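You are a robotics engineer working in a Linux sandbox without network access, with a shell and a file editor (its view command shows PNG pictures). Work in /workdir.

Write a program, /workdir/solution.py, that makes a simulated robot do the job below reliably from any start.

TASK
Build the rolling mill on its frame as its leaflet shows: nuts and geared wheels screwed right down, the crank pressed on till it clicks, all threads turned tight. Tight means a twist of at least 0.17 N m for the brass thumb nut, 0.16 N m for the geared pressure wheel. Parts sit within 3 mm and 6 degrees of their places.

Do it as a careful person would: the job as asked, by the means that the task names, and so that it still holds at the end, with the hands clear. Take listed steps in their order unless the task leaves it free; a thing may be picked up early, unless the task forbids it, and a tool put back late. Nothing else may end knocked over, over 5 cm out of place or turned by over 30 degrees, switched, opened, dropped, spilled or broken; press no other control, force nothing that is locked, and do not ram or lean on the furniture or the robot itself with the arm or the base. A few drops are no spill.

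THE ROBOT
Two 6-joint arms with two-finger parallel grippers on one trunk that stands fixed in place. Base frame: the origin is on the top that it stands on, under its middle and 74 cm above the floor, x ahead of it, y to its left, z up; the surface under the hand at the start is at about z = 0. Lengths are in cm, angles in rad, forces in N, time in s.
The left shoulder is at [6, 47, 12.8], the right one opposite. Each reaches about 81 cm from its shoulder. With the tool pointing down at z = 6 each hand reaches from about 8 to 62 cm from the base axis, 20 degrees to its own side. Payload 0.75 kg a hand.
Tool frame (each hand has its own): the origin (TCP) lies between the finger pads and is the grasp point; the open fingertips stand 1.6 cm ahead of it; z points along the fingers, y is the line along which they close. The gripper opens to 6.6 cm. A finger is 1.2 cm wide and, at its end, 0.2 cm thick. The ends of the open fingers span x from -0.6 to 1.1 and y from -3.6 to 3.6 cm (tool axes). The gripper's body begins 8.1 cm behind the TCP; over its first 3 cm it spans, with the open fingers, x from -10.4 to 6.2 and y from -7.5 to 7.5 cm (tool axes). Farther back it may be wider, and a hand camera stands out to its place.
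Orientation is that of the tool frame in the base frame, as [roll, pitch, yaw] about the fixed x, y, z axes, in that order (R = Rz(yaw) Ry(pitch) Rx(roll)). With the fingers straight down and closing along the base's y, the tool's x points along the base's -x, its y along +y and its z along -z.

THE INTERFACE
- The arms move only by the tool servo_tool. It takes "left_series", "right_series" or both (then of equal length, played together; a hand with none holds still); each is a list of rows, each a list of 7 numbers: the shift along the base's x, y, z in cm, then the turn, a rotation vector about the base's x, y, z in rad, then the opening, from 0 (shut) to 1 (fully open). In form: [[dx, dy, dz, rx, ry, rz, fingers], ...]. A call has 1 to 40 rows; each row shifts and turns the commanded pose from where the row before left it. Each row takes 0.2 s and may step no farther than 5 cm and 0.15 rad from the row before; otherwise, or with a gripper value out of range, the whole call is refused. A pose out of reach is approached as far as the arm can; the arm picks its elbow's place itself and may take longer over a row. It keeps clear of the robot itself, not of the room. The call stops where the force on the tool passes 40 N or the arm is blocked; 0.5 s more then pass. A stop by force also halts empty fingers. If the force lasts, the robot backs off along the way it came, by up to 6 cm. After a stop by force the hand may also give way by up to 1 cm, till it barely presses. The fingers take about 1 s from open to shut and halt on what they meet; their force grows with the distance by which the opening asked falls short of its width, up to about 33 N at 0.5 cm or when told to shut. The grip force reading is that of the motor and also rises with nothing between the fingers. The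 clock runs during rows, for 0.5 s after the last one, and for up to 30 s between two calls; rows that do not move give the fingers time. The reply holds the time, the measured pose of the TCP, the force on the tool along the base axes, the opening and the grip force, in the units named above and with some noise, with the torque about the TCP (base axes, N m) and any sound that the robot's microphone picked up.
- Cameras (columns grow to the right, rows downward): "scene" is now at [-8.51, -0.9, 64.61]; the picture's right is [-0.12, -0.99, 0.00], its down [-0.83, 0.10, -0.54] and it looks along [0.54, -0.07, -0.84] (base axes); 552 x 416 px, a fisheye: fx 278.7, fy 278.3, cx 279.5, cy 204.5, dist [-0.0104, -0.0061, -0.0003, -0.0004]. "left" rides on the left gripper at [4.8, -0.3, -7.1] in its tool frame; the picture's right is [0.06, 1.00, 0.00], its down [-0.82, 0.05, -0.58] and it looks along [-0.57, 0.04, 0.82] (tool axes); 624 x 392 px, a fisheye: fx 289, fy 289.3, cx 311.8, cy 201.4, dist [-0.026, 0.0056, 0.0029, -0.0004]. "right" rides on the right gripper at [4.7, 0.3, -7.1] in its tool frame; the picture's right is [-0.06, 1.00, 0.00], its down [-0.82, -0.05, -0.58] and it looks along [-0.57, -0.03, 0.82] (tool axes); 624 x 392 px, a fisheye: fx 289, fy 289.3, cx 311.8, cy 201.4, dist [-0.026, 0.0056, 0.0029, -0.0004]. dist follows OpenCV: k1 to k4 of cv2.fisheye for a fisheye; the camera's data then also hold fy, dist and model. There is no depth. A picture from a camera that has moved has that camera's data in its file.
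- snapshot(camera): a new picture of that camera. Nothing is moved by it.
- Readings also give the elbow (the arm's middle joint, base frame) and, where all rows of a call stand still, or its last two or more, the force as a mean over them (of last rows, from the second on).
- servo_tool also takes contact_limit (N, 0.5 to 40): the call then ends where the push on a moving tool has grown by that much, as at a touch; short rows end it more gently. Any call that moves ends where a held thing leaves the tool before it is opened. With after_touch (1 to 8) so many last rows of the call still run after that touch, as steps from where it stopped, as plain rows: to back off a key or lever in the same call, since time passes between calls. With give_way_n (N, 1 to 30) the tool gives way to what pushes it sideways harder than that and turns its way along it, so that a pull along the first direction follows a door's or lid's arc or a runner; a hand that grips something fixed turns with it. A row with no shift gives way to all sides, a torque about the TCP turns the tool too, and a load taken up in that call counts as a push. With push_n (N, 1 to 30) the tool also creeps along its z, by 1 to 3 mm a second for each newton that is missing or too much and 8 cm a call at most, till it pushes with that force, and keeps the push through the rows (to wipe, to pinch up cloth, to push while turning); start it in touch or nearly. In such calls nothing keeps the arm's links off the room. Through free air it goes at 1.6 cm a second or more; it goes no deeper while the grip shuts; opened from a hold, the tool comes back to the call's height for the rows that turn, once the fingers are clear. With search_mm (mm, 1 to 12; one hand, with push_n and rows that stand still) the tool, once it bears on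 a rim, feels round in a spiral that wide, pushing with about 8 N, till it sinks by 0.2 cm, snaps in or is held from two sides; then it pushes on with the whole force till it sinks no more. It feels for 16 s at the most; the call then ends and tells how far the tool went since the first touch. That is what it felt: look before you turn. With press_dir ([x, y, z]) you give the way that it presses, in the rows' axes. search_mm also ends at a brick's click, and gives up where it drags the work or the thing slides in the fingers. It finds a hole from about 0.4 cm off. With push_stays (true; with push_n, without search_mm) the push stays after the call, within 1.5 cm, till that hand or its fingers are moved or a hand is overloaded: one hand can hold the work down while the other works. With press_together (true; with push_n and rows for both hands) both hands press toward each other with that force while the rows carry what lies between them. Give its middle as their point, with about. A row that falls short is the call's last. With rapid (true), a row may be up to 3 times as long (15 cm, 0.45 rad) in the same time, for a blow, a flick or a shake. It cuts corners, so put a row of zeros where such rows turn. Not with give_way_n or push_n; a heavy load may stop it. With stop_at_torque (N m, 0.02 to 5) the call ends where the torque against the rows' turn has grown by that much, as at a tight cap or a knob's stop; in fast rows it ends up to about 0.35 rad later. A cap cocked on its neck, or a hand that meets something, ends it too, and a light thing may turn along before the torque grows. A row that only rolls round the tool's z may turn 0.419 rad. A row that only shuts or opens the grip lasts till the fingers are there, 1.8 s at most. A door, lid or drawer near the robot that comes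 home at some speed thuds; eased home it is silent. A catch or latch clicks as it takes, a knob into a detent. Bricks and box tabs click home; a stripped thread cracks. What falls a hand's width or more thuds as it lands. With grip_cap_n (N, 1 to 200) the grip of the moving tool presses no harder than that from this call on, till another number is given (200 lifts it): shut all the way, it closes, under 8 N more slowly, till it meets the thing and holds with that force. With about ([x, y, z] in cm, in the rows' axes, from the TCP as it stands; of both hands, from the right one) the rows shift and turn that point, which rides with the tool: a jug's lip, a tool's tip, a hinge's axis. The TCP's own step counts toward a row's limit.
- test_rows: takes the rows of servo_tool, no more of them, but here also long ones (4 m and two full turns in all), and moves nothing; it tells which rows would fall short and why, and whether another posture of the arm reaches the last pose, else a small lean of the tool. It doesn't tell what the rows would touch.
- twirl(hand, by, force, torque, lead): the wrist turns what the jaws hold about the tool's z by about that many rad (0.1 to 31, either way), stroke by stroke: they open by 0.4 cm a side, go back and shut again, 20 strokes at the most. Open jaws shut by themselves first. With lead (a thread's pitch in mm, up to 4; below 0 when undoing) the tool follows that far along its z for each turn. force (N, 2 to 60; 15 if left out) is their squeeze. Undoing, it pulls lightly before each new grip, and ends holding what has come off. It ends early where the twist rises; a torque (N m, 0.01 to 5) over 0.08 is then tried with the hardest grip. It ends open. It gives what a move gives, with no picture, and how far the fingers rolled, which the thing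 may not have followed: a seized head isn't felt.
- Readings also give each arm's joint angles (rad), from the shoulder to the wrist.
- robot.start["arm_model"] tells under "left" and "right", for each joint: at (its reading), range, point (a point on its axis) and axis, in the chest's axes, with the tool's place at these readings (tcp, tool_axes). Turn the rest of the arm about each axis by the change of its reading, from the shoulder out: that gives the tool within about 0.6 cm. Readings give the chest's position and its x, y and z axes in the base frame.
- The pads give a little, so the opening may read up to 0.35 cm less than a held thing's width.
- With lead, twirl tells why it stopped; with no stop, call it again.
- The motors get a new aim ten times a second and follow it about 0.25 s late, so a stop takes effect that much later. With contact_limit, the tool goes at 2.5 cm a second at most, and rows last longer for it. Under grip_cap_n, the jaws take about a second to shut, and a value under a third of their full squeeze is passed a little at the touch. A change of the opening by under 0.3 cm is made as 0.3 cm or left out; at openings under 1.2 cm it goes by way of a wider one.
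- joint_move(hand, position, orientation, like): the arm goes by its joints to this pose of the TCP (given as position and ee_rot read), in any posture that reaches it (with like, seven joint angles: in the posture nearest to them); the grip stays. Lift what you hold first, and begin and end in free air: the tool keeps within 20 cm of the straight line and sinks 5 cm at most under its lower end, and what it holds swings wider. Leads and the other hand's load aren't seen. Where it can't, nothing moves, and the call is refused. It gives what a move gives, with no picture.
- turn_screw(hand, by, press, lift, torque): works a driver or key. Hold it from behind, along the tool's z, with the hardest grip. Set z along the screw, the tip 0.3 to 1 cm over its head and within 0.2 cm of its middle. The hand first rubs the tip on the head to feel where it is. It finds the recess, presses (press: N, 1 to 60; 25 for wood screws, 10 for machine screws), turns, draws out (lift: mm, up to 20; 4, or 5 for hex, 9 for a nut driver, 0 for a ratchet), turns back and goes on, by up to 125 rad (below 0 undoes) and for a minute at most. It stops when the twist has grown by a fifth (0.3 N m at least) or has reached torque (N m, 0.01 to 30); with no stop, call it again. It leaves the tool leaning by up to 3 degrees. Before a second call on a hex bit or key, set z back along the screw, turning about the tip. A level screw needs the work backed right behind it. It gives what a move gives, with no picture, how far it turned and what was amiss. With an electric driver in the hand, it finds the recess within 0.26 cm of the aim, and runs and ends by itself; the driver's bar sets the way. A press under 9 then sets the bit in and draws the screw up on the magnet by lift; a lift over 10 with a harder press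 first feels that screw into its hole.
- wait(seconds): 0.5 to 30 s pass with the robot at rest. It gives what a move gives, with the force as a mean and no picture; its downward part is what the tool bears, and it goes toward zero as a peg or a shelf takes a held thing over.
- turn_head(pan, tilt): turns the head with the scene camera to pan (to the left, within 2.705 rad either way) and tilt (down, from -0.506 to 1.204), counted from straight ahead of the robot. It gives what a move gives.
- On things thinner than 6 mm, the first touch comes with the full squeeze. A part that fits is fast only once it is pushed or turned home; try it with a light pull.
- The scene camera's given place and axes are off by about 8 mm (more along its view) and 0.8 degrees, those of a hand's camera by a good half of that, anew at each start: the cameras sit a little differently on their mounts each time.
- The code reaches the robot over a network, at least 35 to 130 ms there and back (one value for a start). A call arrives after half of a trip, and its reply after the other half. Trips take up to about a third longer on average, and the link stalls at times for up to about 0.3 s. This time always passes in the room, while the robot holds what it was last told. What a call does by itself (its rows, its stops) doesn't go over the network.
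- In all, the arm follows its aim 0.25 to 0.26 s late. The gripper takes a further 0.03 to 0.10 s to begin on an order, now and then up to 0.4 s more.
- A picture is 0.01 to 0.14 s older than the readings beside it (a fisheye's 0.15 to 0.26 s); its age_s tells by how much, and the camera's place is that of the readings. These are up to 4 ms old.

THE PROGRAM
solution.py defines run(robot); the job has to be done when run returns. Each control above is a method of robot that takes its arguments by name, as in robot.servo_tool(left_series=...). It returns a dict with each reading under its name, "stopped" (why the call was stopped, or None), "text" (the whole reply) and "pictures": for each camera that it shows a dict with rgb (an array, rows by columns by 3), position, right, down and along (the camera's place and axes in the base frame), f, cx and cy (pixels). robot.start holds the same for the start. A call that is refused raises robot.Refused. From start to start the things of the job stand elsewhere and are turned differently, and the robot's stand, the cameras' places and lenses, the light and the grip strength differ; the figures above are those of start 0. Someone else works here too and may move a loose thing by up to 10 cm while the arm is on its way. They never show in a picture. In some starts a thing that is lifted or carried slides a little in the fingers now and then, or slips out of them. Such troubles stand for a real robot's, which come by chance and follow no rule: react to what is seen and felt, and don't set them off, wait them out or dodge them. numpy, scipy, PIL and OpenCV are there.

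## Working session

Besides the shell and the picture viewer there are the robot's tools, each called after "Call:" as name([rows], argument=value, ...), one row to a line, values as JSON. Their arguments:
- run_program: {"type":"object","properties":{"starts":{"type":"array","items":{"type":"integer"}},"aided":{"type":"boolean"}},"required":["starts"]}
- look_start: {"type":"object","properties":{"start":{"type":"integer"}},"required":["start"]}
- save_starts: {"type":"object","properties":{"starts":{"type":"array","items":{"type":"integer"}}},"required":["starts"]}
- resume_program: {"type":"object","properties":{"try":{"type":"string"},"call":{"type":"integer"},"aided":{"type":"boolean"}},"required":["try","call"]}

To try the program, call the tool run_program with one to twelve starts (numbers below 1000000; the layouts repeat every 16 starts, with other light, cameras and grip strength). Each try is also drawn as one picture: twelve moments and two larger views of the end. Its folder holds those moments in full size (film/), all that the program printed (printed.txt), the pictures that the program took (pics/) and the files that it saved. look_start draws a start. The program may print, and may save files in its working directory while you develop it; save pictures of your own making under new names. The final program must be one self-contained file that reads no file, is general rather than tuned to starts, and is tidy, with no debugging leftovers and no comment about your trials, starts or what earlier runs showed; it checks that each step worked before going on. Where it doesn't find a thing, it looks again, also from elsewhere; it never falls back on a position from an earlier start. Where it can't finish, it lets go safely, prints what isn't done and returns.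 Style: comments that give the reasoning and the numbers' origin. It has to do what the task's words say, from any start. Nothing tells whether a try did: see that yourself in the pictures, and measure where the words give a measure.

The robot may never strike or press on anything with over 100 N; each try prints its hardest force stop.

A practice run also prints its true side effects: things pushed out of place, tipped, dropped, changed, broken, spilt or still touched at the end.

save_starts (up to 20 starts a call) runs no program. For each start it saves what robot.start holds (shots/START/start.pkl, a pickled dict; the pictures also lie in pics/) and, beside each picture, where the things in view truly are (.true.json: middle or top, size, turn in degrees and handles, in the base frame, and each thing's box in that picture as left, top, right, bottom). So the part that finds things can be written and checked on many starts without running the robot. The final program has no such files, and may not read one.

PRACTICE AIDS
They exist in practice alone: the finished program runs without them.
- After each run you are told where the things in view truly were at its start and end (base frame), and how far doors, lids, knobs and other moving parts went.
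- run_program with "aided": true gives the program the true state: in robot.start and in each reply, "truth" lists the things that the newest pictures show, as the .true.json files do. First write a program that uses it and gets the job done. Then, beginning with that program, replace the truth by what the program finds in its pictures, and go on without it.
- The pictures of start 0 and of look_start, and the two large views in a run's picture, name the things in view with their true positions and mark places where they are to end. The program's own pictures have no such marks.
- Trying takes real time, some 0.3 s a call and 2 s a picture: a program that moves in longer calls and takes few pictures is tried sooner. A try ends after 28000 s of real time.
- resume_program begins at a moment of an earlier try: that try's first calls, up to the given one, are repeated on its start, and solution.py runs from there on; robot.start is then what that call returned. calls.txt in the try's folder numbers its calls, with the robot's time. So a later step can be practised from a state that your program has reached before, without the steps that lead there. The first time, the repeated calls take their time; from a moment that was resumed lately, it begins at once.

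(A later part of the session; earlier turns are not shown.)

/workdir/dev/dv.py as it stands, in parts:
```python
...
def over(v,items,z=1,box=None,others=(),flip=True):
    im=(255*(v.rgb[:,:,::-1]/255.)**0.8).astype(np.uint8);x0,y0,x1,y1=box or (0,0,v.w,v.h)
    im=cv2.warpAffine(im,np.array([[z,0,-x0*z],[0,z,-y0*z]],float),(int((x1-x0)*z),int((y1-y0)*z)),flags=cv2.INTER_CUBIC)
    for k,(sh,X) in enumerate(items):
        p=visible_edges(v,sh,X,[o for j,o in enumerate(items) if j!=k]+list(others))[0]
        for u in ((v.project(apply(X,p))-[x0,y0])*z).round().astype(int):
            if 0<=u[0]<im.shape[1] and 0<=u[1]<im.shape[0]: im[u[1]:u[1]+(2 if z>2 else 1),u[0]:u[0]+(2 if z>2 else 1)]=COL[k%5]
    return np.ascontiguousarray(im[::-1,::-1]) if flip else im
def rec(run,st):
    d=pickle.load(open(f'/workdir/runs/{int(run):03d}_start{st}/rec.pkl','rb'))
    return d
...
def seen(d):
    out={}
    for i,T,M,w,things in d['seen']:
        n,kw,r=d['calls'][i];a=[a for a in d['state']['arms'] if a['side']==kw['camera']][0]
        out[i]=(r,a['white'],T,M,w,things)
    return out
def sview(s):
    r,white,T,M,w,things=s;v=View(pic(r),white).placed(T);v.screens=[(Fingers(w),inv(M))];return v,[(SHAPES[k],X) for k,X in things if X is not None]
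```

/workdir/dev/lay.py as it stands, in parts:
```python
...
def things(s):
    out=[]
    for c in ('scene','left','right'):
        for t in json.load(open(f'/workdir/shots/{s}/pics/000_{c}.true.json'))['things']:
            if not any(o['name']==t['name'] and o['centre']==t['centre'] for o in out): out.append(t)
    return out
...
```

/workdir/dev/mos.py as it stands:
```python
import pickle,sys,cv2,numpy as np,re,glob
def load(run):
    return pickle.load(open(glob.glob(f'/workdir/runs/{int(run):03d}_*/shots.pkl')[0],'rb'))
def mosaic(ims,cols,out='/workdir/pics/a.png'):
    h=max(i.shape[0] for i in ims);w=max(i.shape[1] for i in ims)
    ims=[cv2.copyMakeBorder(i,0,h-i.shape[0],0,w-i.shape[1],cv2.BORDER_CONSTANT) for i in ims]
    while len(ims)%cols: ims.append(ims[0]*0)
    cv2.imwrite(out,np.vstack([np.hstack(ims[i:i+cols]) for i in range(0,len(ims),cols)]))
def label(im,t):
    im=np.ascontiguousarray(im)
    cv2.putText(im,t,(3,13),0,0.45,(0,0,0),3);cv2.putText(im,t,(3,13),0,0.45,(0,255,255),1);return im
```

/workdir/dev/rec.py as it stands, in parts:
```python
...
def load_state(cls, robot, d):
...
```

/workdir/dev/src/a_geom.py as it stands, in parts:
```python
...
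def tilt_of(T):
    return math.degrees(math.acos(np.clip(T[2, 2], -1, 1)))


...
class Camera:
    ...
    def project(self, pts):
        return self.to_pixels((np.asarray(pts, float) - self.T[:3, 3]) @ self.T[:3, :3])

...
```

Call:
run_program(starts=[208,209,210,211,216,218,220,222], aided=true)

```text
start 208: the program ran to its end; ended at 406 s after 225 calls; force stops 0; side effects: none; picture: runs/037_start208/film.png
truly, at the start (base frame, cm): bronze bearing saddle middle [6.3, 12.7, 1.2], turned -110.0 degrees; bronze bearing saddle middle [56.0, 28.7, 1.2], turned -128.0 degrees; long drive roll middle [20.3, 29.7, 2.8], turned -8.0 degrees; white bearing spacer middle [40.0, 34.7, 1.8], turned 79.0 degrees; white bearing spacer middle [42.7, 26.2, 1.8], turned 136.0 degrees; short top roll middle [27.0, 29.8, 2.8], turned -8.0 degrees; black bearing shoe middle [34.4, -15.0, 1.2], turned 113.0 degrees; black bearing shoe middle [35.0, 17.3, 1.2], turned -120.0 degrees; mill bridge middle [45.2, 6.8, 2.4], turned 79.0 degrees; pinion tee handle middle [47.4, -13.8, 6.5], turned 88.0 degrees; gear guard middle [14.4, 6.4, 6.7], turned 83.0 degrees; feed guide middle [11.7, -4.5, 4.8], turned -103.0 degrees; brass thumb nut middle [27.3, -13.1, 0.7], turned -122.0 degrees; geared pressure wheel middle [42.8, -4.5, 3.0], turned -173.0 degrees; brass thumb nut middle [18.5, -6.8, 0.7], turned 69.0 degrees; geared pressure wheel middle [55.1, -23.8, 3.0], turned 93.0 degrees
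truly, at the end (base frame, cm): bronze bearing saddle middle [32.0, -1.0, 7.4], turned -90.0 degrees; long drive roll middle [32.0, 2.8, 8.5], turned 0.0 degrees; white bearing spacer middle [32.0, 7.2, 10.3], turned 90.0 degrees; white bearing spacer middle [32.0, -1.1, 10.3], turned 90.0 degrees; short top roll middle [51.5, 23.9, 1.8], turned 174.0 degrees; black bearing shoe middle [34.4, -15.0, 1.2], turned 113.0 degrees; black bearing shoe middle [35.0, 17.3, 1.2], turned -120.0 degrees; mill bridge middle [45.2, 6.8, 2.4], turned 79.0 degrees; pinion tee handle middle [47.4, -13.8, 6.5], turned 88.0 degrees; gear guard middle [14.4, 6.4, 6.7], turned 83.0 degrees; feed guide middle [11.7, -4.5, 4.8], turned -103.0 degrees; brass thumb nut middle [27.3, -13.1, 0.7], turned -122.0 degrees; geared pressure wheel middle [42.8, -4.5, 3.0], turned -173.0 degrees; brass thumb nut middle [18.5, -6.8, 0.7], turned 69.0 degrees; geared pressure wheel middle [55.1, -23.8, 3.0], turned 93.0 degrees; mill crank middle [38.5, -21.3, 2.9], turned 16.0 degrees
crank side saddle: the saddle slipped out of the fingers
crank side spacer: the spacer slipped out of the fingers
top roll: the top roll slipped out of the fingers
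top roll: the top roll seems to lie where no hand can get at it
FAILED Missing('no hand can get at the top roll')
sim 406.2 real 639 cpu 53 calls 226 pics 67 at 21:05:10

start 209: the program ran to its end; ended at 861 s after 430 calls; force stops 0; side effects: none; picture: runs/037_start209/film.png
truly, at the start (base frame, cm): bronze bearing saddle middle [45.1, 15.9, 1.2], turned -32.0 degrees; bronze bearing saddle middle [40.9, 30.2, 1.2], turned 122.0 degrees; long drive roll middle [12.8, 17.4, 2.8], turned -4.0 degrees; white bearing spacer middle [43.7, 45.0, 1.8], turned 157.0 degrees; white bearing spacer middle [46.1, 0.1, 1.8], turned 77.0 degrees; short top roll middle [19.5, 17.9, 2.8], turned -4.0 degrees; black bearing shoe middle [47.0, 6.6, 1.2], turned 12.0 degrees; black bearing shoe middle [56.2, 31.1, 1.2], turned 157.0 degrees; mill bridge middle [31.4, -17.7, 2.4], turned -99.0 degrees; pinion tee handle middle [46.7, -13.3, 6.5], turned 90.0 degrees; gear guard middle [20.9, -0.6, 6.7], turned -90.0 degrees; feed guide middle [12.8, -2.2, 4.8], turned 86.0 degrees; brass thumb nut middle [17.1, -8.0, 0.7], turned 178.0 degrees; geared pressure wheel middle [46.6, -6.3, 3.5], turned 90.0 degrees; brass thumb nut middle [17.6, -17.3, 0.7], turned 108.0 degrees; geared pressure wheel middle [47.5, -29.1, 3.0], turned 146.0 degrees
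truly, at the end (base frame, cm): bronze bearing saddle middle [32.0, -1.1, 7.4], turned 90.0 degrees; bronze bearing saddle middle [32.0, 7.2, 7.4], turned 90.0 degrees; long drive roll middle [32.0, 2.8, 8.5], turned 0.0 degrees; white bearing spacer middle [32.0, 7.1, 10.3], turned 90.0 degrees; white bearing spacer middle [32.0, -1.1, 10.3], turned -90.0 degrees; short top roll middle [32.0, 3.7, 12.1], turned 0.0 degrees; black bearing shoe middle [51.2, -3.0, 1.2], turned -180.0 degrees; black bearing shoe middle [32.0, 7.1, 13.3], turned 90.0 degrees; mill bridge middle [31.4, -17.7, 2.4], turned -99.0 degrees; pinion tee handle middle [46.9, -14.0, 6.5], turned 89.0 degrees; gear guard middle [27.6, -9.0, 2.8], turned -93.0 degrees; feed guide middle [12.6, -9.2, 4.8], turned -90.0 degrees; brass thumb nut middle [17.1, -8.0, 0.7], turned 178.0 degrees; geared pressure wheel middle [9.0, 3.0, 3.0], turned 46.0 degrees; brass thumb nut middle [17.6, -17.3, 0.7], turned 108.0 degrees; geared pressure wheel middle [47.5, -29.1, 3.0], turned 146.0 degrees
crank side saddle: the saddle slipped out of the fingers
drive roll: the drive roll slipped out of the fingers
drive roll: the guard slipped out of the fingers
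drive roll: the drive roll is not where it was
drive roll: the drive roll seems to lie where no hand can get at it
crank side shoe: the shoe slipped out of the fingers
crank side shoe: the wheel slipped out of the fingers
crank side shoe: the tee is not where it was
crank side shoe: the shoe seems to lie where no hand can get at it
FAILED Missing('no hand can get at the shoe')
sim 860.6 real 1260 cpu 131 calls 431 pics 120 at 21:15:24

start 210: the program ran to its end; ended at 1880 s after 915 calls; force stops 0; side effects: none; picture: runs/037_start210/film.png
truly, at the start (base frame, cm): bronze bearing saddle middle [40.8, 26.1, 1.2], turned 174.0 degrees; bronze bearing saddle middle [50.5, 31.5, 1.2], turned -136.0 degrees; long drive roll middle [22.6, 24.0, 2.8], turned 1.0 degrees; white bearing spacer middle [44.8, 5.6, 1.8], turned 29.0 degrees; white bearing spacer middle [36.3, -9.8, 1.8], turned 85.0 degrees; short top roll middle [29.2, 25.1, 2.8], turned 1.0 degrees; black bearing shoe middle [7.9, 22.0, 1.2], turned 117.0 degrees; black bearing shoe middle [50.7, 41.0, 1.2], turned 60.0 degrees; mill bridge middle [28.8, -19.0, 2.4], turned -82.0 degrees; pinion tee handle middle [46.0, -21.1, 6.5], turned 79.0 degrees; gear guard middle [42.9, 18.4, 6.7], turned 22.0 degrees; feed guide middle [8.1, -7.3, 4.8], turned -55.0 degrees; brass thumb nut middle [14.1, 1.1, 0.7], turned -31.0 degrees; geared pressure wheel middle [47.3, -14.2, 3.5], turned 79.0 degrees; brass thumb nut middle [16.4, -10.1, 0.7], turned 62.0 degrees; geared pressure wheel middle [47.5, -29.7, 3.0], turned 115.0 degrees
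truly, at the end (base frame, cm): bronze bearing saddle middle [32.0, -1.1, 7.4], turned -90.0 degrees; bronze bearing saddle middle [32.0, 7.1, 7.4], turned -90.0 degrees; long drive roll middle [32.0, 2.8, 8.5], turned 0.0 degrees; white bearing spacer middle [32.0, 7.2, 10.3], turned -90.0 degrees; white bearing spacer middle [32.0, -1.1, 10.3], turned 90.0 degrees; short top roll middle [32.0, 3.9, 12.1], turned 0.0 degrees; black bearing shoe middle [32.0, -1.1, 13.3], turned -90.0 degrees; black bearing shoe middle [32.0, 7.2, 13.3], turned 90.0 degrees; mill bridge middle [31.9, 3.0, 17.4], turned -90.0 degrees; pinion tee handle middle [45.9, -21.1, 6.5], turned 79.0 degrees; gear guard middle [32.0, 10.7, 7.9], turned -90.0 degrees; feed guide middle [27.3, 3.0, 6.0], turned -89.0 degrees; brass thumb nut middle [29.3, 7.1, 16.9], turned -61.0 degrees; geared pressure wheel middle [31.9, 7.1, 17.5], turned 95.0 degrees; brass thumb nut middle [34.7, -1.1, 16.9], turned 44.0 degrees; geared pressure wheel middle [14.8, -4.8, 2.7], turned -136.0 degrees
crank side saddle: the saddle slipped out of the fingers
gear side spacer: the spacer slipped out of the fingers
crank side spacer: the spacer slipped out of the fingers
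crank side shoe: the shoe slipped out of the fingers
gear side wheel: the wheel slipped out of the fingers
crank side wheel: the wheel is not where it was
crank side wheel: the wheel is not where it was
crank side wheel: the wheel is not where it was
crank side wheel: the wheel is not where it was
crank side wheel: the wheel seems to lie where no hand can get at it
crank side wheel: the wheel is not where it was
crank side wheel: the left arm has no clear way
crank side wheel: the wheel is not where it was
crank side wheel: the wheel seems to lie where no hand can get at it
FAILED Missing('no hand can get at the wheel')
sim 1879.6 real 2737 cpu 296 calls 916 pics 212 at 21:40:57

start 211: the program ran to its end; ended at 2095 s after 1116 calls; force stops 3, the hardest at 64 N; side effects: none; picture: runs/037_start211/film.png
truly, at the start (base frame, cm): bronze bearing saddle middle [43.2, 2.0, 1.2], turned -74.0 degrees; bronze bearing saddle middle [26.3, 13.8, 1.2], turned -95.0 degrees; long drive roll middle [10.8, 7.1, 2.8], turned 27.0 degrees; white bearing spacer middle [26.9, 23.7, 1.8], turned -7.0 degrees; white bearing spacer middle [40.1, -4.2, 1.8], turned -155.0 degrees; short top roll middle [16.2, 10.9, 2.8], turned 27.0 degrees; black bearing shoe middle [9.2, 22.7, 1.2], turned -120.0 degrees; black bearing shoe middle [36.4, 14.9, 1.2], turned 117.0 degrees; mill bridge middle [29.6, -24.9, 2.4], turned -87.0 degrees; pinion tee handle middle [45.5, -27.7, 6.5], turned 95.0 degrees; gear guard middle [10.5, -7.9, 6.7], turned 173.0 degrees; feed guide middle [11.2, -29.5, 4.8], turned 140.0 degrees; brass thumb nut middle [19.2, -15.3, 0.7], turned 116.0 degrees; geared pressure wheel middle [44.3, -12.4, 3.0], turned 118.0 degrees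; brass thumb nut middle [23.2, -33.3, 0.7], turned 76.0 degrees; geared pressure wheel middle [46.1, -34.7, 3.5], turned 95.0 degrees
truly, at the end (base frame, cm): long drive roll middle [32.0, -7.1, 8.5], turned -180.0 degrees; white bearing spacer middle [32.0, -11.1, 10.3], turned 91.0 degrees; short top roll middle [32.0, -6.4, 12.1], turned 0.0 degrees; black bearing shoe middle [32.0, -2.9, 13.3], turned 90.0 degrees; black bearing shoe middle [32.0, -11.1, 13.3], turned 91.0 degrees; mill bridge middle [32.0, -7.1, 17.4], turned -90.0 degrees; pinion tee handle middle [32.1, -7.1, 19.9], turned 89.0 degrees; gear guard middle [32.0, 0.8, 7.9], turned -90.0 degrees; feed guide middle [27.3, -7.0, 6.0], turned -89.0 degrees; brass thumb nut middle [29.3, -2.9, 16.9], turned 107.0 degrees; geared pressure wheel middle [32.0, -3.0, 17.5], turned 177.0 degrees; brass thumb nut middle [34.7, -11.1, 16.9], turned 65.0 degrees; geared pressure wheel middle [32.0, -11.2, 17.5], turned -76.0 degrees; mill crank middle [32.2, -15.3, 5.7], turned 0.0 degrees; white painted spool middle [20.0, -43.5, 2.2], turned 90.0 degrees; brass finial middle [29.0, -43.5, 1.1], turned 90.0 degrees
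gear side saddle: the saddle slipped out of the fingers
drive roll: the drive roll slipped out of the fingers
top roll: the top roll slipped out of the fingers
gear side shoe: the shoe slipped out of the fingers
gear guard: the guard is not where it was
gear guard: the guard seems to lie where no hand can get at it
gear side nut: the nut slipped out of the fingers
crank side nut: the nut slipped out of the fingers
gear side wheel: the wheel slipped out of the fingers
gear side wheel: the wheel slipped out of the fingers
crank side wheel: the tee slipped out of the fingers
crank side wheel: the wheel seems to lie where no hand can get at it
crank side wheel: the hand met something on its way to the wheel
crank side wheel: the hand met something on its way to the wheel
crank: the crank slipped out of the fingers
The mill is built.
sim 2094.7 real 3160 cpu 238 calls 1117 pics 245 at 21:47:12

start 216: the program ran to its end; ended at 291 s after 147 calls; force stops 0; side effects: none; picture: runs/037_start216/film.png
truly, at the start (base frame, cm): bronze bearing saddle middle [33.3, 28.8, 1.2], turned 0.0 degrees; bronze bearing saddle middle [57.5, 25.8, 1.2], turned -24.0 degrees; long drive roll middle [14.6, 14.4, 2.8], turned -39.0 degrees; white bearing spacer middle [43.8, 26.4, 1.8], turned -153.0 degrees; white bearing spacer middle [39.5, 17.5, 1.8], turned 27.0 degrees; short top roll middle [20.3, 11.0, 2.8], turned -39.0 degrees; black bearing shoe middle [43.0, 10.7, 1.2], turned 24.0 degrees; black bearing shoe middle [47.1, -1.9, 1.2], turned 171.0 degrees; mill bridge middle [30.2, -28.2, 2.4], turned -74.0 degrees; pinion tee handle middle [46.5, -27.5, 6.5], turned 90.0 degrees; gear guard middle [18.5, -10.2, 6.7], turned 19.0 degrees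; feed guide middle [41.4, -42.7, 4.8], turned -24.0 degrees; brass thumb nut middle [15.4, -16.9, 0.7], turned 74.0 degrees; geared pressure wheel middle [46.3, -12.0, 3.0], turned -75.0 degrees; brass thumb nut middle [7.1, -15.7, 0.7], turned 54.0 degrees; geared pressure wheel middle [55.7, -37.1, 3.0], turned 130.0 degrees
truly, at the end (base frame, cm): bronze bearing saddle middle [32.0, -11.1, 7.4], turned -90.0 degrees; bronze bearing saddle middle [32.0, -2.9, 7.4], turned 91.0 degrees; long drive roll middle [14.3, 8.5, 3.7], turned -33.0 degrees; white bearing spacer middle [43.8, 26.4, 1.8], turned -153.0 degrees; white bearing spacer middle [39.5, 17.5, 1.8], turned 27.0 degrees; short top roll middle [20.1, 10.9, 2.8], turned -35.0 degrees; black bearing shoe middle [43.0, 10.7, 1.2], turned 24.0 degrees; black bearing shoe middle [47.1, -1.9, 1.2], turned 171.0 degrees; mill bridge middle [30.2, -28.2, 2.4], turned -74.0 degrees; pinion tee handle middle [46.5, -27.5, 6.5], turned 90.0 degrees; gear guard middle [18.5, -10.2, 6.7], turned 19.0 degrees; feed guide middle [41.4, -42.7, 4.8], turned -24.0 degrees; brass thumb nut middle [15.4, -16.9, 0.7], turned 74.0 degrees; geared pressure wheel middle [46.3, -12.0, 3.0], turned -75.0 degrees; brass thumb nut middle [7.1, -15.7, 0.7], turned 54.0 degrees; geared pressure wheel middle [55.7, -37.1, 3.0], turned 130.0 degrees
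gear side saddle: the saddle is not where it was
drive roll: the drive roll slipped out of the fingers
drive roll: the drive roll seems to lie where no hand can get at it
FAILED Missing('no hand can get at the drive roll')
sim 290.9 real 480 cpu 62 calls 148 pics 46 at 21:03:18

start 218: the program ran to its end; ended at 2261 s after 1032 calls; force stops 0; side effects: none; picture: runs/037_start218/film.png
truly, at the start (base frame, cm): bronze bearing saddle middle [12.2, 16.5, 1.2], turned 1.0 degrees; bronze bearing saddle middle [4.2, 32.2, 1.2], turned -115.0 degrees; long drive roll middle [31.4, 33.7, 2.8], turned 8.0 degrees; white bearing spacer middle [17.5, 21.5, 1.8], turned 15.0 degrees; white bearing spacer middle [23.1, 34.4, 1.8], turned -147.0 degrees; short top roll middle [37.8, 35.6, 2.8], turned 8.0 degrees; black bearing shoe middle [46.1, 22.2, 1.2], turned 62.0 degrees; black bearing shoe middle [45.1, 40.0, 1.2], turned 143.0 degrees; mill bridge middle [30.7, -6.2, 2.4], turned -96.0 degrees; pinion tee handle middle [45.8, -6.3, 6.5], turned 93.0 degrees; gear guard middle [45.9, 9.8, 6.7], turned 159.0 degrees; feed guide middle [11.9, -9.0, 4.8], turned 63.0 degrees; brass thumb nut middle [17.7, 4.9, 0.7], turned 106.0 degrees; geared pressure wheel middle [45.4, 0.7, 3.5], turned 93.0 degrees; brass thumb nut middle [8.0, 2.6, 0.7], turned 43.0 degrees; geared pressure wheel middle [45.4, -21.5, 3.0], turned -110.0 degrees
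truly, at the end (base frame, cm): long drive roll middle [32.0, 12.8, 8.5], turned 0.0 degrees; short top roll middle [32.0, 13.8, 12.1], turned 0.0 degrees; mill bridge middle [31.9, 13.0, 17.4], turned 90.0 degrees; pinion tee handle middle [26.8, -6.4, 1.4], turned -107.0 degrees; gear guard middle [32.0, 20.8, 7.9], turned -90.0 degrees; feed guide middle [27.4, 13.0, 6.0], turned -90.0 degrees; brass thumb nut middle [29.3, 17.1, 16.9], turned 82.0 degrees; geared pressure wheel middle [20.9, -7.0, 2.7], turned -87.0 degrees; brass thumb nut middle [34.7, 8.9, 16.9], turned 129.0 degrees; geared pressure wheel middle [31.9, 17.1, 17.5], turned -73.0 degrees; mill crank middle [16.6, 0.4, 2.9], turned 0.0 degrees; small acrylic sign middle [28.7, -33.5, 3.5], turned -90.0 degrees; stepped plywood cheek middle [39.0, -36.5, 10.9], turned -90.0 degrees; stepped plywood cheek middle [39.0, -30.5, 10.9], turned -90.0 degrees; black painted spool middle [20.0, -40.9, 2.2], turned 90.0 degrees; green painted spool middle [20.0, -35.1, 2.2], turned 90.0 degrees
gear side saddle: the saddle slipped out of the fingers
drive roll: the drive roll slipped out of the fingers
top roll: the top roll slipped out of the fingers
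gear side shoe: the shoe is not where it was
gear side shoe: the shoe slipped out of the fingers
crank side nut: the nut slipped out of the fingers
crank side wheel: the wheel slipped out of the fingers
crank side wheel: the tee slipped out of the fingers
crank side wheel: the wheel seems to lie where no hand can get at it
crank side wheel: the wheel is not where it was
crank side wheel: the wheel is not where it was
crank side wheel: the wheel is not where it was
crank side wheel: the hand met something on its way to the wheel
crank side wheel: the hand met something on its way to the wheel
crank side wheel: the hand met something on its way to the wheel
crank side wheel: the wheel is not where it was
FAILED Missing('ten tries at the crank side wheel have failed')
sim 2260.7 real 3313 cpu 453 calls 1033 pics 269 at 21:50:33

start 220: the program ran to its end; ended at 430 s after 206 calls; force stops 0; side effects: none; picture: runs/037_start220/film.png
truly, at the start (base frame, cm): bronze bearing saddle middle [50.7, 27.3, 1.2], turned -174.0 degrees; bronze bearing saddle middle [34.9, 29.3, 1.2], turned -57.0 degrees; long drive roll middle [17.9, 17.5, 2.8], turned 1.0 degrees; white bearing spacer middle [18.7, -4.5, 1.8], turned -30.0 degrees; white bearing spacer middle [45.9, -1.0, 1.8], turned -146.0 degrees; short top roll middle [24.5, 18.5, 2.8], turned 1.0 degrees; black bearing shoe middle [20.9, -17.3, 1.2], turned -71.0 degrees; black bearing shoe middle [32.8, 22.5, 1.2], turned 134.0 degrees; mill bridge middle [7.4, -27.0, 2.4], turned -83.0 degrees; pinion tee handle middle [46.2, -21.9, 6.5], turned 82.0 degrees; gear guard middle [30.7, -23.7, 6.7], turned 128.0 degrees; feed guide middle [10.3, -10.6, 4.8], turned 56.0 degrees;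 brass thumb nut middle [20.7, -22.4, 0.7], turned -68.0 degrees; geared pressure wheel middle [45.3, -11.1, 3.0], turned -52.0 degrees; brass thumb nut middle [15.7, -27.4, 0.7], turned 60.0 degrees; geared pressure wheel middle [45.1, -33.8, 3.0], turned 66.0 degrees
truly, at the end (base frame, cm): bronze bearing saddle middle [32.0, -2.9, 7.4], turned 90.0 degrees; bronze bearing saddle middle [32.0, -11.1, 7.4], turned 91.0 degrees; long drive roll middle [18.1, 8.5, 2.1], turned -9.0 degrees; white bearing spacer middle [16.8, -7.4, 1.8], turned -90.0 degrees; white bearing spacer middle [45.9, -1.0, 1.8], turned -146.0 degrees; short top roll middle [12.8, 0.8, 2.5], turned 78.0 degrees; black bearing shoe middle [20.9, -17.3, 1.2], turned -71.0 degrees; black bearing shoe middle [33.4, 23.1, 1.2], turned 123.0 degrees; mill bridge middle [7.4, -27.0, 2.4], turned -83.0 degrees; pinion tee handle middle [46.2, -21.9, 6.5], turned 82.0 degrees; gear guard middle [30.7, -23.7, 6.7], turned 128.0 degrees; feed guide middle [10.3, -10.6, 4.8], turned 56.0 degrees; brass thumb nut middle [20.7, -22.4, 0.7], turned -68.0 degrees; geared pressure wheel middle [45.3, -11.1, 3.0], turned -52.0 degrees; brass thumb nut middle [15.7, -27.4, 0.7], turned 60.0 degrees; geared pressure wheel middle [45.1, -33.8, 3.0], turned 66.0 degrees
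gear side saddle: the saddle slipped out of the fingers
gear side saddle: the saddle slipped out of the fingers
drive roll: the drive roll slipped out of the fingers
drive roll: the top roll slipped out of the fingers
drive roll: the drive roll seems to lie where no hand can get at it
drive roll: the drive roll is not where it was
FAILED Missing('no hand can get at the drive roll')
sim 429.4 real 673 cpu 88 calls 207 pics 67 at 21:05:46

start 222: the program ran to its end; ended at 2236 s after 1129 calls; force stops 1, the hardest at 45 N; side effects: mill guard was dropped, not set down; mill tee was dropped, not set down; mill idler was dropped, not set down; mill shoe0 was dropped, not set down; mill drive was dropped, not set down; picture: runs/037_start222/film.png
truly, at the start (base frame, cm): bronze bearing saddle middle [47.5, 26.6, 1.2], turned -69.0 degrees; bronze bearing saddle middle [56.7, 51.8, 1.2], turned -78.0 degrees; long drive roll middle [23.6, 50.3, 2.8], turned -8.0 degrees; white bearing spacer middle [40.2, 50.8, 1.8], turned -24.0 degrees; white bearing spacer middle [41.1, 31.8, 1.8], turned 166.0 degrees; short top roll middle [30.2, 50.3, 2.8], turned -8.0 degrees; black bearing shoe middle [43.2, 43.0, 1.2], turned -152.0 degrees; black bearing shoe middle [3.4, 32.6, 1.2], turned -115.0 degrees; mill bridge middle [4.7, 20.0, 2.4], turned -66.0 degrees; pinion tee handle middle [46.7, -0.3, 6.5], turned 91.0 degrees; gear guard middle [37.7, 4.8, 6.7], turned -161.0 degrees; feed guide middle [25.2, -4.8, 4.8], turned 152.0 degrees; brass thumb nut middle [16.3, 19.5, 0.7], turned 22.0 degrees; geared pressure wheel middle [44.6, 15.3, 3.0], turned 132.0 degrees; brass thumb nut middle [19.1, 7.9, 0.7], turned 53.0 degrees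; geared pressure wheel middle [50.4, -8.5, 3.0], turned -78.0 degrees
truly, at the end (base frame, cm): long drive roll middle [32.0, 22.9, 8.5], turned 0.0 degrees; short top roll middle [32.0, 23.8, 12.1], turned 0.0 degrees; mill bridge middle [32.0, 23.0, 17.4], turned -90.0 degrees; pinion tee handle middle [32.0, 23.0, 19.9], turned -90.0 degrees; gear guard middle [32.1, 30.7, 7.9], turned -90.0 degrees; feed guide middle [27.3, 23.0, 6.0], turned -90.0 degrees; geared pressure wheel middle [32.0, 27.1, 17.5], turned 164.0 degrees; brass thumb nut middle [29.3, 27.1, 16.9], turned 62.0 degrees; geared pressure wheel middle [32.0, 18.9, 17.5], turned 144.0 degrees; mill crank middle [32.0, 14.7, 5.7], turned 179.0 degrees; purple painted spool middle [20.0, -36.7, 2.2], turned 90.0 degrees; red painted spool middle [20.0, -42.5, 2.2], turned 90.0 degrees; black painted spool middle [20.0, -30.9, 2.2], turned 90.0 degrees; stepped plywood cheek middle [39.0, -26.5, 10.9], turned -90.0 degrees; small acrylic sign middle [28.7, -23.5, 3.5], turned -90.0 degrees; travel rack base middle [34.0, -44.0, 1.1], turned -90.0 degrees
gear side saddle: the saddle slipped out of the fingers
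drive roll: the drive roll slipped out of the fingers
crank side spacer: the spacer slipped out of the fingers
top roll: the top roll slipped out of the fingers
gear side shoe: the shoe slipped out of the fingers
gear side shoe: the hand met something on its way to the shoe
gear side shoe: the hand met something on its way to the shoe
gear side shoe: the hand met something on its way to the shoe
gear side shoe: the shoe slipped out of the fingers
gear guard: the guard slipped out of the fingers
crank side nut: the nut slipped out of the fingers
crank side nut: the hand met something on its way to the nut
gear side wheel: the wheel slipped out of the fingers
gear side wheel: the wheel slipped out of the fingers
gear side wheel: the wheel is not where it was
crank side wheel: the wheel is not where it was
crank side wheel: the wheel is not where it was
tee handle: the tee slipped out of the fingers
The mill is built.
sim 2236.0 real 3369 cpu 377 calls 1130 pics 272 at 21:51:13
```

```bash
cd /workdir/dev; cat x_drop.py; cat dv.py | head -60; for s in 208 216 220; do echo "== $s"; grep -v "^#\|^go\|^frame\|^find" ../runs/037_start$s/log.txt | tail -14 | cut -c1-200; done
```

```text
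DROPS = {"rng": None, "armed": False, "seen": set()}
real_carry, real_get = Handler.carry, Recorder.__getattr__
def drop_carry(self, arm, X):
    if DROPS["rng"] is None: DROPS["rng"] = np.random.default_rng(int(self.robot.start["pictures"]["scene"]["rgb"].sum()) + SEED)
    if id(arm.held) not in DROPS["seen"]:
        DROPS["seen"].add(id(arm.held)); DROPS["armed"] = DROPS["rng"].random() < P_DROP.get(arm.held.kind, P_DROP[""]) and (arm.side, arm.held.grasp.wide)
    try: return real_carry(self, arm, X)
    finally: DROPS["armed"] = False
def drop_get(s, name):
    f = real_get(s, name)
    def g(**kw):
        if name != "servo_tool" or not DROPS["armed"] or DROPS["armed"][0] + "_series" not in kw: return f(**kw)
        (side, wide), DROPS["armed"] = DROPS["armed"], False
        rows = kw[side + "_series"]; k = int(DROPS["rng"].random() ** 1.5 * (len(rows) - 3))
        rows = [list(r) for r in rows[:k + 3]]
        for r in rows[k:]: r[6] = wide / 6.6
        log("DROP at row", k, "of", len(kw[side + "_series"]))
        return {**f(**{side + "_series": rows}), "stopped": "left the tool"}
    return g
Handler.carry, Recorder.__getattr__ = drop_carry, drop_get
import sys; sys.path.insert(0,'/workdir/dev/src')
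import glob,os,importlib
globals().update({k:v for k,v in vars(importlib.import_module(os.path.basename(sorted(glob.glob("/workdir/dev/src/[a-z]_*.py"))[-1])[:-3])).items() if not k.startswith("__")})
from mos import *
def wrap(deg,period=360.0): return (deg+period/2)%period-period/2
np.set_printoptions(precision=2,suppress=True,linewidth=170)
def start(s): return pickle.load(open(f'/workdir/shots/{s}/start.pkl','rb'))
COL=[(0,0,255),(0,255,0),(255,0,255),(255,128,0),(0,255,255)]
def over(v,items,z=1,box=None,others=(),flip=True):
    im=(255*(v.rgb[:,:,::-1]/255.)**0.8).astype(np.uint8);x0,y0,x1,y1=box or (0,0,v.w,v.h)
    im=cv2.warpAffine(im,np.array([[z,0,-x0*z],[0,z,-y0*z]],float),(int((x1-x0)*z),int((y1-y0)*z)),flags=cv2.INTER_CUBIC)
    for k,(sh,X) in enumerate(items):
        p=visible_edges(v,sh,X,[o for j,o in enumerate(items) if j!=k]+list(others))[0]
        for u in ((v.project(apply(X,p))-[x0,y0])*z).round().astype(int):
            if 0<=u[0]<im.shape[1] and 0<=u[1]<im.shape[0]: im[u[1]:u[1]+(2 if z>2 else 1),u[0]:u[0]+(2 if z>2 else 1)]=COL[k%5]
    return np.ascontiguousarray(im[::-1,::-1]) if flip else im
def rec(run,st):
    d=pickle.load(open(f'/workdir/runs/{int(run):03d}_start{st}/rec.pkl','rb'))
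    return d
def pic(r,c=None):
    p=r['pictures'][c or list(r['pictures'])[0]]
    return {**p,'rgb':cv2.imdecode(p['rgb'],1)}
def unpack(r): return {**r,'pictures':{c:pic(r,c) for c in r['pictures']}}
class Replay:
    def __init__(s,run,st):
        s.d=rec(run,st);s.C=s.d['calls'];s.start=unpack(s.C[0][2])
    def view(s,arm,i):
        j=i
        while 'time_s' not in s.C[j][2] or arm.side+'_position' not in s.C[j][2]: j-=1
        arm.read(s.C[j][2]);s.i=i;return arm.picture()
    def snapshot(s,camera): return unpack(s.C[s.i][2])
NAMES={'saddle':'saddle','drive':'drive roll','spacer':'spacer','top roll':'top roll','shoe':'shoe','bridge':'bridge','tee':'tee','guard':'guard','guide':'guide','nut':'nut','wheel':'wheel'}
def truth(r,base=np.eye(4)):
    out=[]
    for t in r.get('truth',[]):
        k=[v for n,v in NAMES.items() if n in t['name']]
        if not k: continue
        k=k[0];yaw=t['yaw']+(0 if 'roll' in k else -90 if k in('bridge','tee') else 90);sh=SHAPES[k]
        out.append((k,base@pose(t['centre'])@turn(EZ,yaw)@pose(-sh.middle+(0.15*EZ if k=='nut' else 0))))
    return out
exec(open('/workdir/dev/rec.py').read())
def true_base(base):
    b=inv(base)[1,3]; return shift(-32,-round((b-3)/10)*10-3)
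def seen(d):
    out={}
    for i,T,M,w,things in d['seen']:
        n,kw,r=d['calls'][i];a=[a for a in d['state']['arms'] if a['side']==kw['camera']][0]
        out[i]=(r,a['white'],T,M,w,things)
    return out
def sview(s):
    r,white,T,M,w,things=s;v=View(pic(r),white).placed(T);v.screens=[(Fingers(w),inv(M))];return v,[(SHAPES[k],X) for k,X in things if X is not None]
== 208
  File "solution.py", line 2408, in run
    persist(seat.name, job.fit, seat)
    ~~~~~~~^^^^^^^^^^^^^^^^^^^^^^^^^^
  File "solution.py", line 2297, in persist
    return action(*arguments)
  File "solution.py", line 2254, in fit
    thing = self.fetch(seat)
  File "solution.py", line 2238, in fetch
    self.make_room(things[0])
    ~~~~~~~~~~~~~~^^^^^^^^^^^
  File "solution.py", line 1974, in make_room
    raise Missing(f"no hand can get at the {thing.kind}")
<run_path>.Missing: no hand can get at the top roll

== 216
  File "solution.py", line 2408, in run
    persist(seat.name, job.fit, seat)
    ~~~~~~~^^^^^^^^^^^^^^^^^^^^^^^^^^
  File "solution.py", line 2297, in persist
    return action(*arguments)
  File "solution.py", line 2254, in fit
    thing = self.fetch(seat)
  File "solution.py", line 2238, in fetch
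    self.make_room(things[0])
    ~~~~~~~~~~~~~~^^^^^^^^^^^
  File "solution.py", line 1974, in make_room
    raise Missing(f"no hand can get at the {thing.kind}")
<run_path>.Missing: no hand can get at the drive roll

== 220
  File "solution.py", line 2408, in run
    persist(seat.name, job.fit, seat)
    ~~~~~~~^^^^^^^^^^^^^^^^^^^^^^^^^^
  File "solution.py", line 2297, in persist
    return action(*arguments)
  File "solution.py", line 2254, in fit
    thing = self.fetch(seat)
  File "solution.py", line 2238, in fetch
    self.make_room(things[0])
    ~~~~~~~~~~~~~~^^^^^^^^^^^
  File "solution.py", line 1974, in make_room
    raise Missing(f"no hand can get at the {thing.kind}")
<run_path>.Missing: no hand can get at the drive roll
```

```bash
cd /workdir/dev; cat mos.py; cat sheet.py; cat > t117.py <<'E'
from dv import *
import a_geom; a_geom.ECHO=False
ims=[]
for st in (208,209,210,216,218,220):
    d=rec(37,st);S=seen(d)
    ti,idx,last,within,likely,state=d['lost'][-1]
    j=load_state(Job,None,d['state']);t=j.things[ti]
    p=t.middle if t.X is not None else t.missed_at[-1]
    print(st,t.kind,p,t.X is not None and tilt_of(t.X),idx)
    for i in idx[:2]:
        v,_=sview(S[i]);u=v.project(p)
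        ims.append(over(v,[(t.shape,t.X)] if t.X is not None else [],1.6,(u[0]-110,u[1]-85,u[0]+110,u[1]+85))[:270,:350])
mosaic(ims,4)
E
python t117.py
```

```text
import pickle,sys,cv2,numpy as np,re,glob
def load(run):
    return pickle.load(open(glob.glob(f'/workdir/runs/{int(run):03d}_*/shots.pkl')[0],'rb'))
def mosaic(ims,cols,out='/workdir/pics/a.png'):
    h=max(i.shape[0] for i in ims);w=max(i.shape[1] for i in ims)
    ims=[cv2.copyMakeBorder(i,0,h-i.shape[0],0,w-i.shape[1],cv2.BORDER_CONSTANT) for i in ims]
    while len(ims)%cols: ims.append(ims[0]*0)
    cv2.imwrite(out,np.vstack([np.hstack(ims[i:i+cols]) for i in range(0,len(ims),cols)]))
def label(im,t):
    im=np.ascontiguousarray(im)
    cv2.putText(im,t,(3,13),0,0.45,(0,0,0),3);cv2.putText(im,t,(3,13),0,0.45,(0,255,255),1);return im
import sys,glob
from PIL import Image, ImageDraw
run,a,b=sys.argv[1],int(sys.argv[2]),int(sys.argv[3]); cols=int(sys.argv[4]) if sys.argv[4:] else 4; step=int(sys.argv[5]) if sys.argv[5:] else 1
fs=sorted(glob.glob(f'/workdir/runs/{run}/pics/*.png'),key=lambda f:int(f.split('/')[-1].split('_')[0]))
print(len(fs)); fs=fs[a:(b or None):step]
w=1560//cols;h=w*392//624
W=Image.new('RGB',(w*cols,h*-(-len(fs)//cols)))
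for i,f in enumerate(fs):
    im=Image.open(f).resize((w,h)); ImageDraw.Draw(im).text((2,2),f.split('/')[-1],fill=(255,0,0)); W.paste(im,((i%cols)*w,(i//cols)*h))
W.save('/workdir/pics/a.png')
208 top roll [19.79 20.81  1.7 ] 0.24368727373894294 [221, 223, 225]
209 shoe [19.19 -6.01  1.06] 179.89763223485892 [424, 427, 430]
210 wheel [-32.71  -2.46   2.88] 89.87975071080132 [904, 907, 910]
216 drive roll [-17.71  15.45   3.52] 0.024909611564225623 [143, 145, 147]
218 wheel [-41.37  27.17   2.24] False [957, 959, 961, 963, 966, 968, 970, 972, 975, 977, 979, 982, 984, 986, 988, 990, 992, 994, 996, 998]
220 drive roll [-13.92  15.55   1.97] 30.86743830166534 [200, 202, 204]
```

View /workdir/pics/a.png

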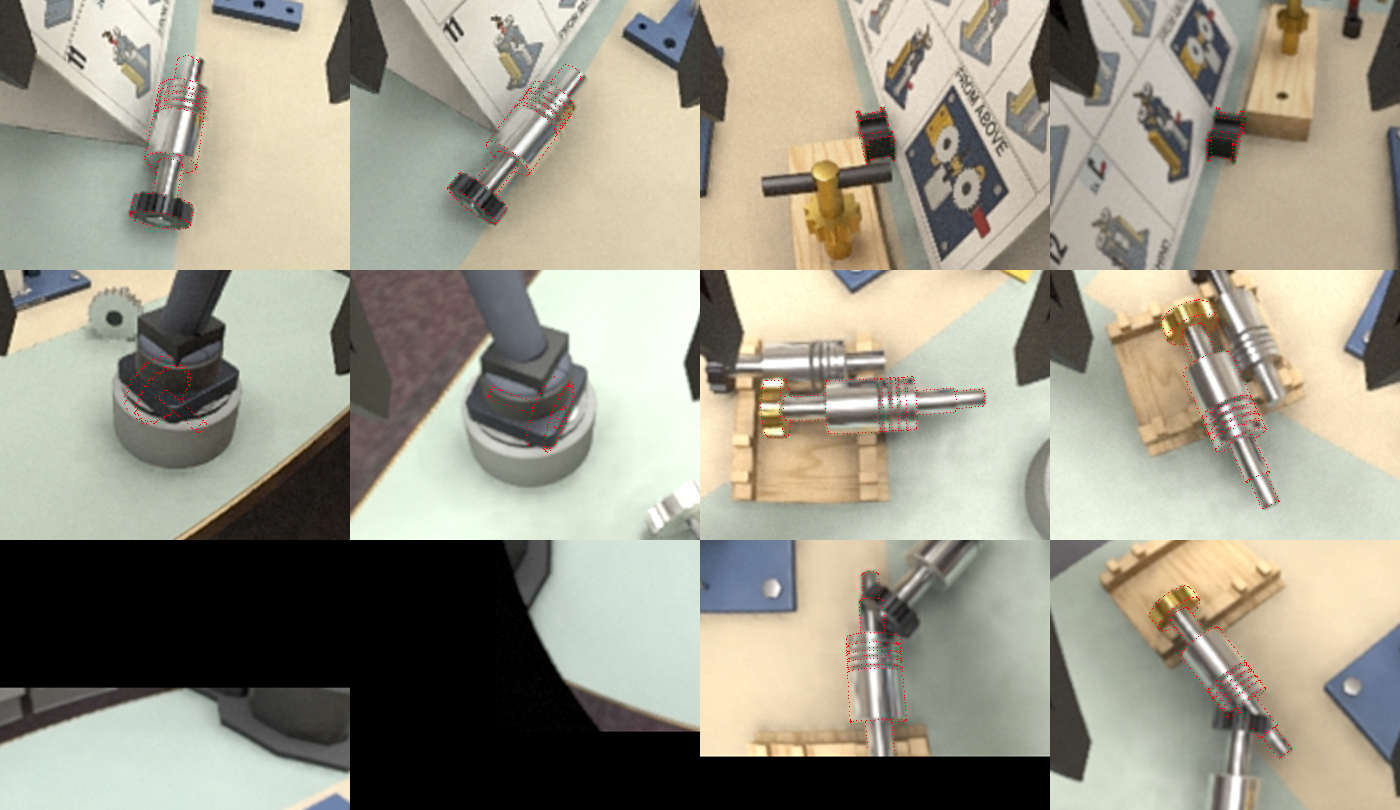

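```bash
cd /workdir/dev; for s in 208 209 216 220; do echo "== $s"; grep "^plan" ../runs/037_start$s/log.txt | tail -3 | cut -c1-200; done; echo; ./lg 37 210 "===== crank side wheel" "^#\|^steer" 60 | cut -c1-170
```

```text
== 208
plan top roll picks 20 ends 8 both 6
plan top roll picks 0 ends 8 both 0
plan top roll picks 0 ends 8 both 0
== 209
plan crank side shoe picks 0 ends 40 both 0
plan crank side shoe picks 0 ends 40 both 0
plan crank side shoe picks 0 ends 40 both 0
== 216
plan drive roll picks 24 ends 2 both 0
plan drive roll picks 0 ends 2 both 0
plan drive roll picks 0 ends 2 both 0
== 220
plan drive roll picks 6 ends 2 both 0
plan drive roll picks 23 ends 2 both 2
plan drive roll picks 0 ends 2 both 0

===== crank side wheel 0 1336.10 763
fetch crank side wheel right lean 45.01 [. . 2.8] [ -.91 -17.45 6.28] tilt 179.95 relay (array([-15.02, -9.82, 2.83]), 90.0)
 anew 5.49 5.35 1.07 1.00 1.38 1.83 5.39
locate wheel .39 .86 254.50 [-.02 -.11 -.34] .15
locate wheel .45 .84 279.50 [ .02 .04 -.02] .31
pick error [-.18 -.25 .04]
pick error [.05 .03 . ]
grip .82 .96 29.60
lifted 3 [.39 .17 3.01] [.8, 1.7, -4.2]
held wheel .51 .79 242.50 [-.03 .04 -.02 1.03 -.36 .56]
 held alternatives .35 .35 .35 .35 .35
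held wheel .35 .89 244.00 [-. -. -. -.15 .21 -.15]
fetch crank side wheel right lean 33.75 [. . 4.9] [-15.02 -9.82 2.83] tilt 90.00 relay (array([-17.1, -11.7, . ]), .0)
 anew 1.95 1.85 .67 1.56 1.85 1.87 .56
locate wheel .15 .78 254.00 [ .27 .41 -.09] 6.55
TROUBLE the wheel is not where it was
===== crank side wheel 1 1384.60 783
LOST wheel 790 16
 fits 1.57(-15,-10,3 t90 n442) 1.56(-15,-10,3 t90 n454) 1.44(-33,-3,3 t102 n302) 1.43(-15,-10,3 t89 n470) 1.38(-15,-10,3 t89 n452)
fetch crank side wheel left lean 33.65 [. . 4.9] [-15.14 -9.98 2.65] tilt 89.90 relay (array([-21.48, .25, . ]), .0)
 anew 1.65 1.50 .78 1.35 1.65 1.67 .65
locate wheel .14 .69 247.50 [.33 .49 . ] 6.62
TROUBLE the wheel is not where it was
===== crank side wheel 2 1415.50 792
LOST wheel 800 16
 fits 1.52(-33,-3,3 t102 n300) 1.43(-33,-3,3 t102 n308) 1.37(-15,-10,3 t90 n444) 1.37(-15,-10,3 t90 n452) 1.24(-15,-10,3 t90 n448)
fetch crank side wheel right lean 33.67 [. . 5.15] [-15.15 -9.97 2.69] tilt 89.92 relay (array([-17.1, -11.7, . ]), .0)
 anew 1.89 1.66 .68 1.49 1.70 1.74 .64
locate wheel .15 .78 252.50 [.5 .76 .07] 9.57
TROUBLE the wheel is not where it was
===== crank side wheel 3 1443.50 801
LOST wheel 808 16
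 fits 1.53(-33,-3,4 t101 n312) 1.44(-33,-3,4 t101 n304) 1.17(-15,-10,3 t90 n442) 1.15(-15,-10,3 t90 n443) 1.13(-15,-10,3 t89 n460)
fetch crank side wheel right lean 56.05 [. . 4.9] [-33.37 -3.05 3.58] tilt 101.03 relay (array([-17.14, -7.7 , . ]), .0)
 anew .73 .92 .70 .89 .93 .85 .55
locate wheel .07 .86 246.00 [ 9.99 .04 -1.05] 169.38
TROUBLE the wheel is not where it was
===== crank side wheel 4 1470.20 809
LOST wheel 819 16
 fits .74(-33,-1,3 t90 n432) .73(-23,-4,3 t90 n396) .71(-33,-1,3 t90 n426) .69(-23,-3,3 t90 n407) .68(-33,-2,3 t90 n524)
 fits .85(-33,-1,3 t90 n426) .80(-33,-1,3 t89 n446) .77(-33,-0,2 t88 n434) .74(-33,-1,3 t90 n432) .73(-23,-4,3 t90 n396)
CLOSE [-29.94 -.87 3.28] .85 1
 fits .84(-33,-1,1 t67 n138) .73(-35,-2,3 t90 n101) .73(-33,-3,3 t90 n92) .73(-30,-6,3 t82 n116) .72(-33,-1,3 t90 n196)
 fits .84(-33,-1,1 t67 n138) .80(-34,-3,3 t94 n104) .80(-34,-3,3 t95 n98) .78(-34,-3,3 t90 n144) .73(-35,-2,3 t90 n101)
CLOSE [-29.94 -.87 3.28] .85 2
 fits .67(-33,-1,3 t90 n419) .62(-31,-7,3 t90 n280) .58(-31,-7,3 t90 n296) .58(-32,-4,2 t94 n208) .54(-31,-7,3 t88 n300)
 fits .67(-33,-1,3 t90 n419) .62(-31,-7,3 t90 n280) .58(-31,-7,3 t90 n296) .58(-30,-6,3 t90 n217) .58(-32,-4,2 t94 n208)
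CLOSE [-25.71 -3.5 2.74] .73 1
 fits 1.35(-23,-4,3 t90 n126) 1.31(-23,-3,3 t90 n133) 1.26(-23,-2,3 t89 n120) 1.13(-23,-3,3 t92 n117) 1.05(-15,-10,3 t91 n212)
fetch crank side wheel right lean .01 [. . 2.8] [-22.86 -3.56 2.77] tilt 89.99 relay (array([-10.13, -15.66, .49]), 63.0)
 anew 1.74 2.95 .84 1.63 3.04 3.30 1.01
locate wheel .42 .94 68.00 [-13.12 1.01 .01] 179.67
TROUBLE the wheel seems to lie where no hand can get at it
===== crank side wheel 5 1545.00 828
LOST wheel 838 16
 fits .53(-33,-5,3 t90 n490) .50(-30,1,6 t180 n528) .49(-32,-6,2 t74 n428) .45(-33,-5,3 t87 n460) .44(-33,-6,3 t90 n466)
 fits .53(-33,-5,3 t90 n490) .50(-33,-6,2 t81 n470) .50(-30,1,6 t180 n528) .49(-33,-5,3 t90 n482) .49(-32,-6,2 t74 n428)
CLOSE [-29.97 -4.98 2.83] .53 1
 fits .76(-33,-3,1 t74 n134) .70(-29,-2,1 t31 n106) .62(-30,1,1 t63 n188) .54(-33,-5,3 t90 n209) .49(-32,-1,2 t91 n102)
 fits .76(-33,-3,1 t74 n134) .70(-29,-2,1 t31 n106) .62(-30,1,1 t63 n188) .57(-27,-0,6 t150 n150) .57(-29,-2,0 t31 n98)
```

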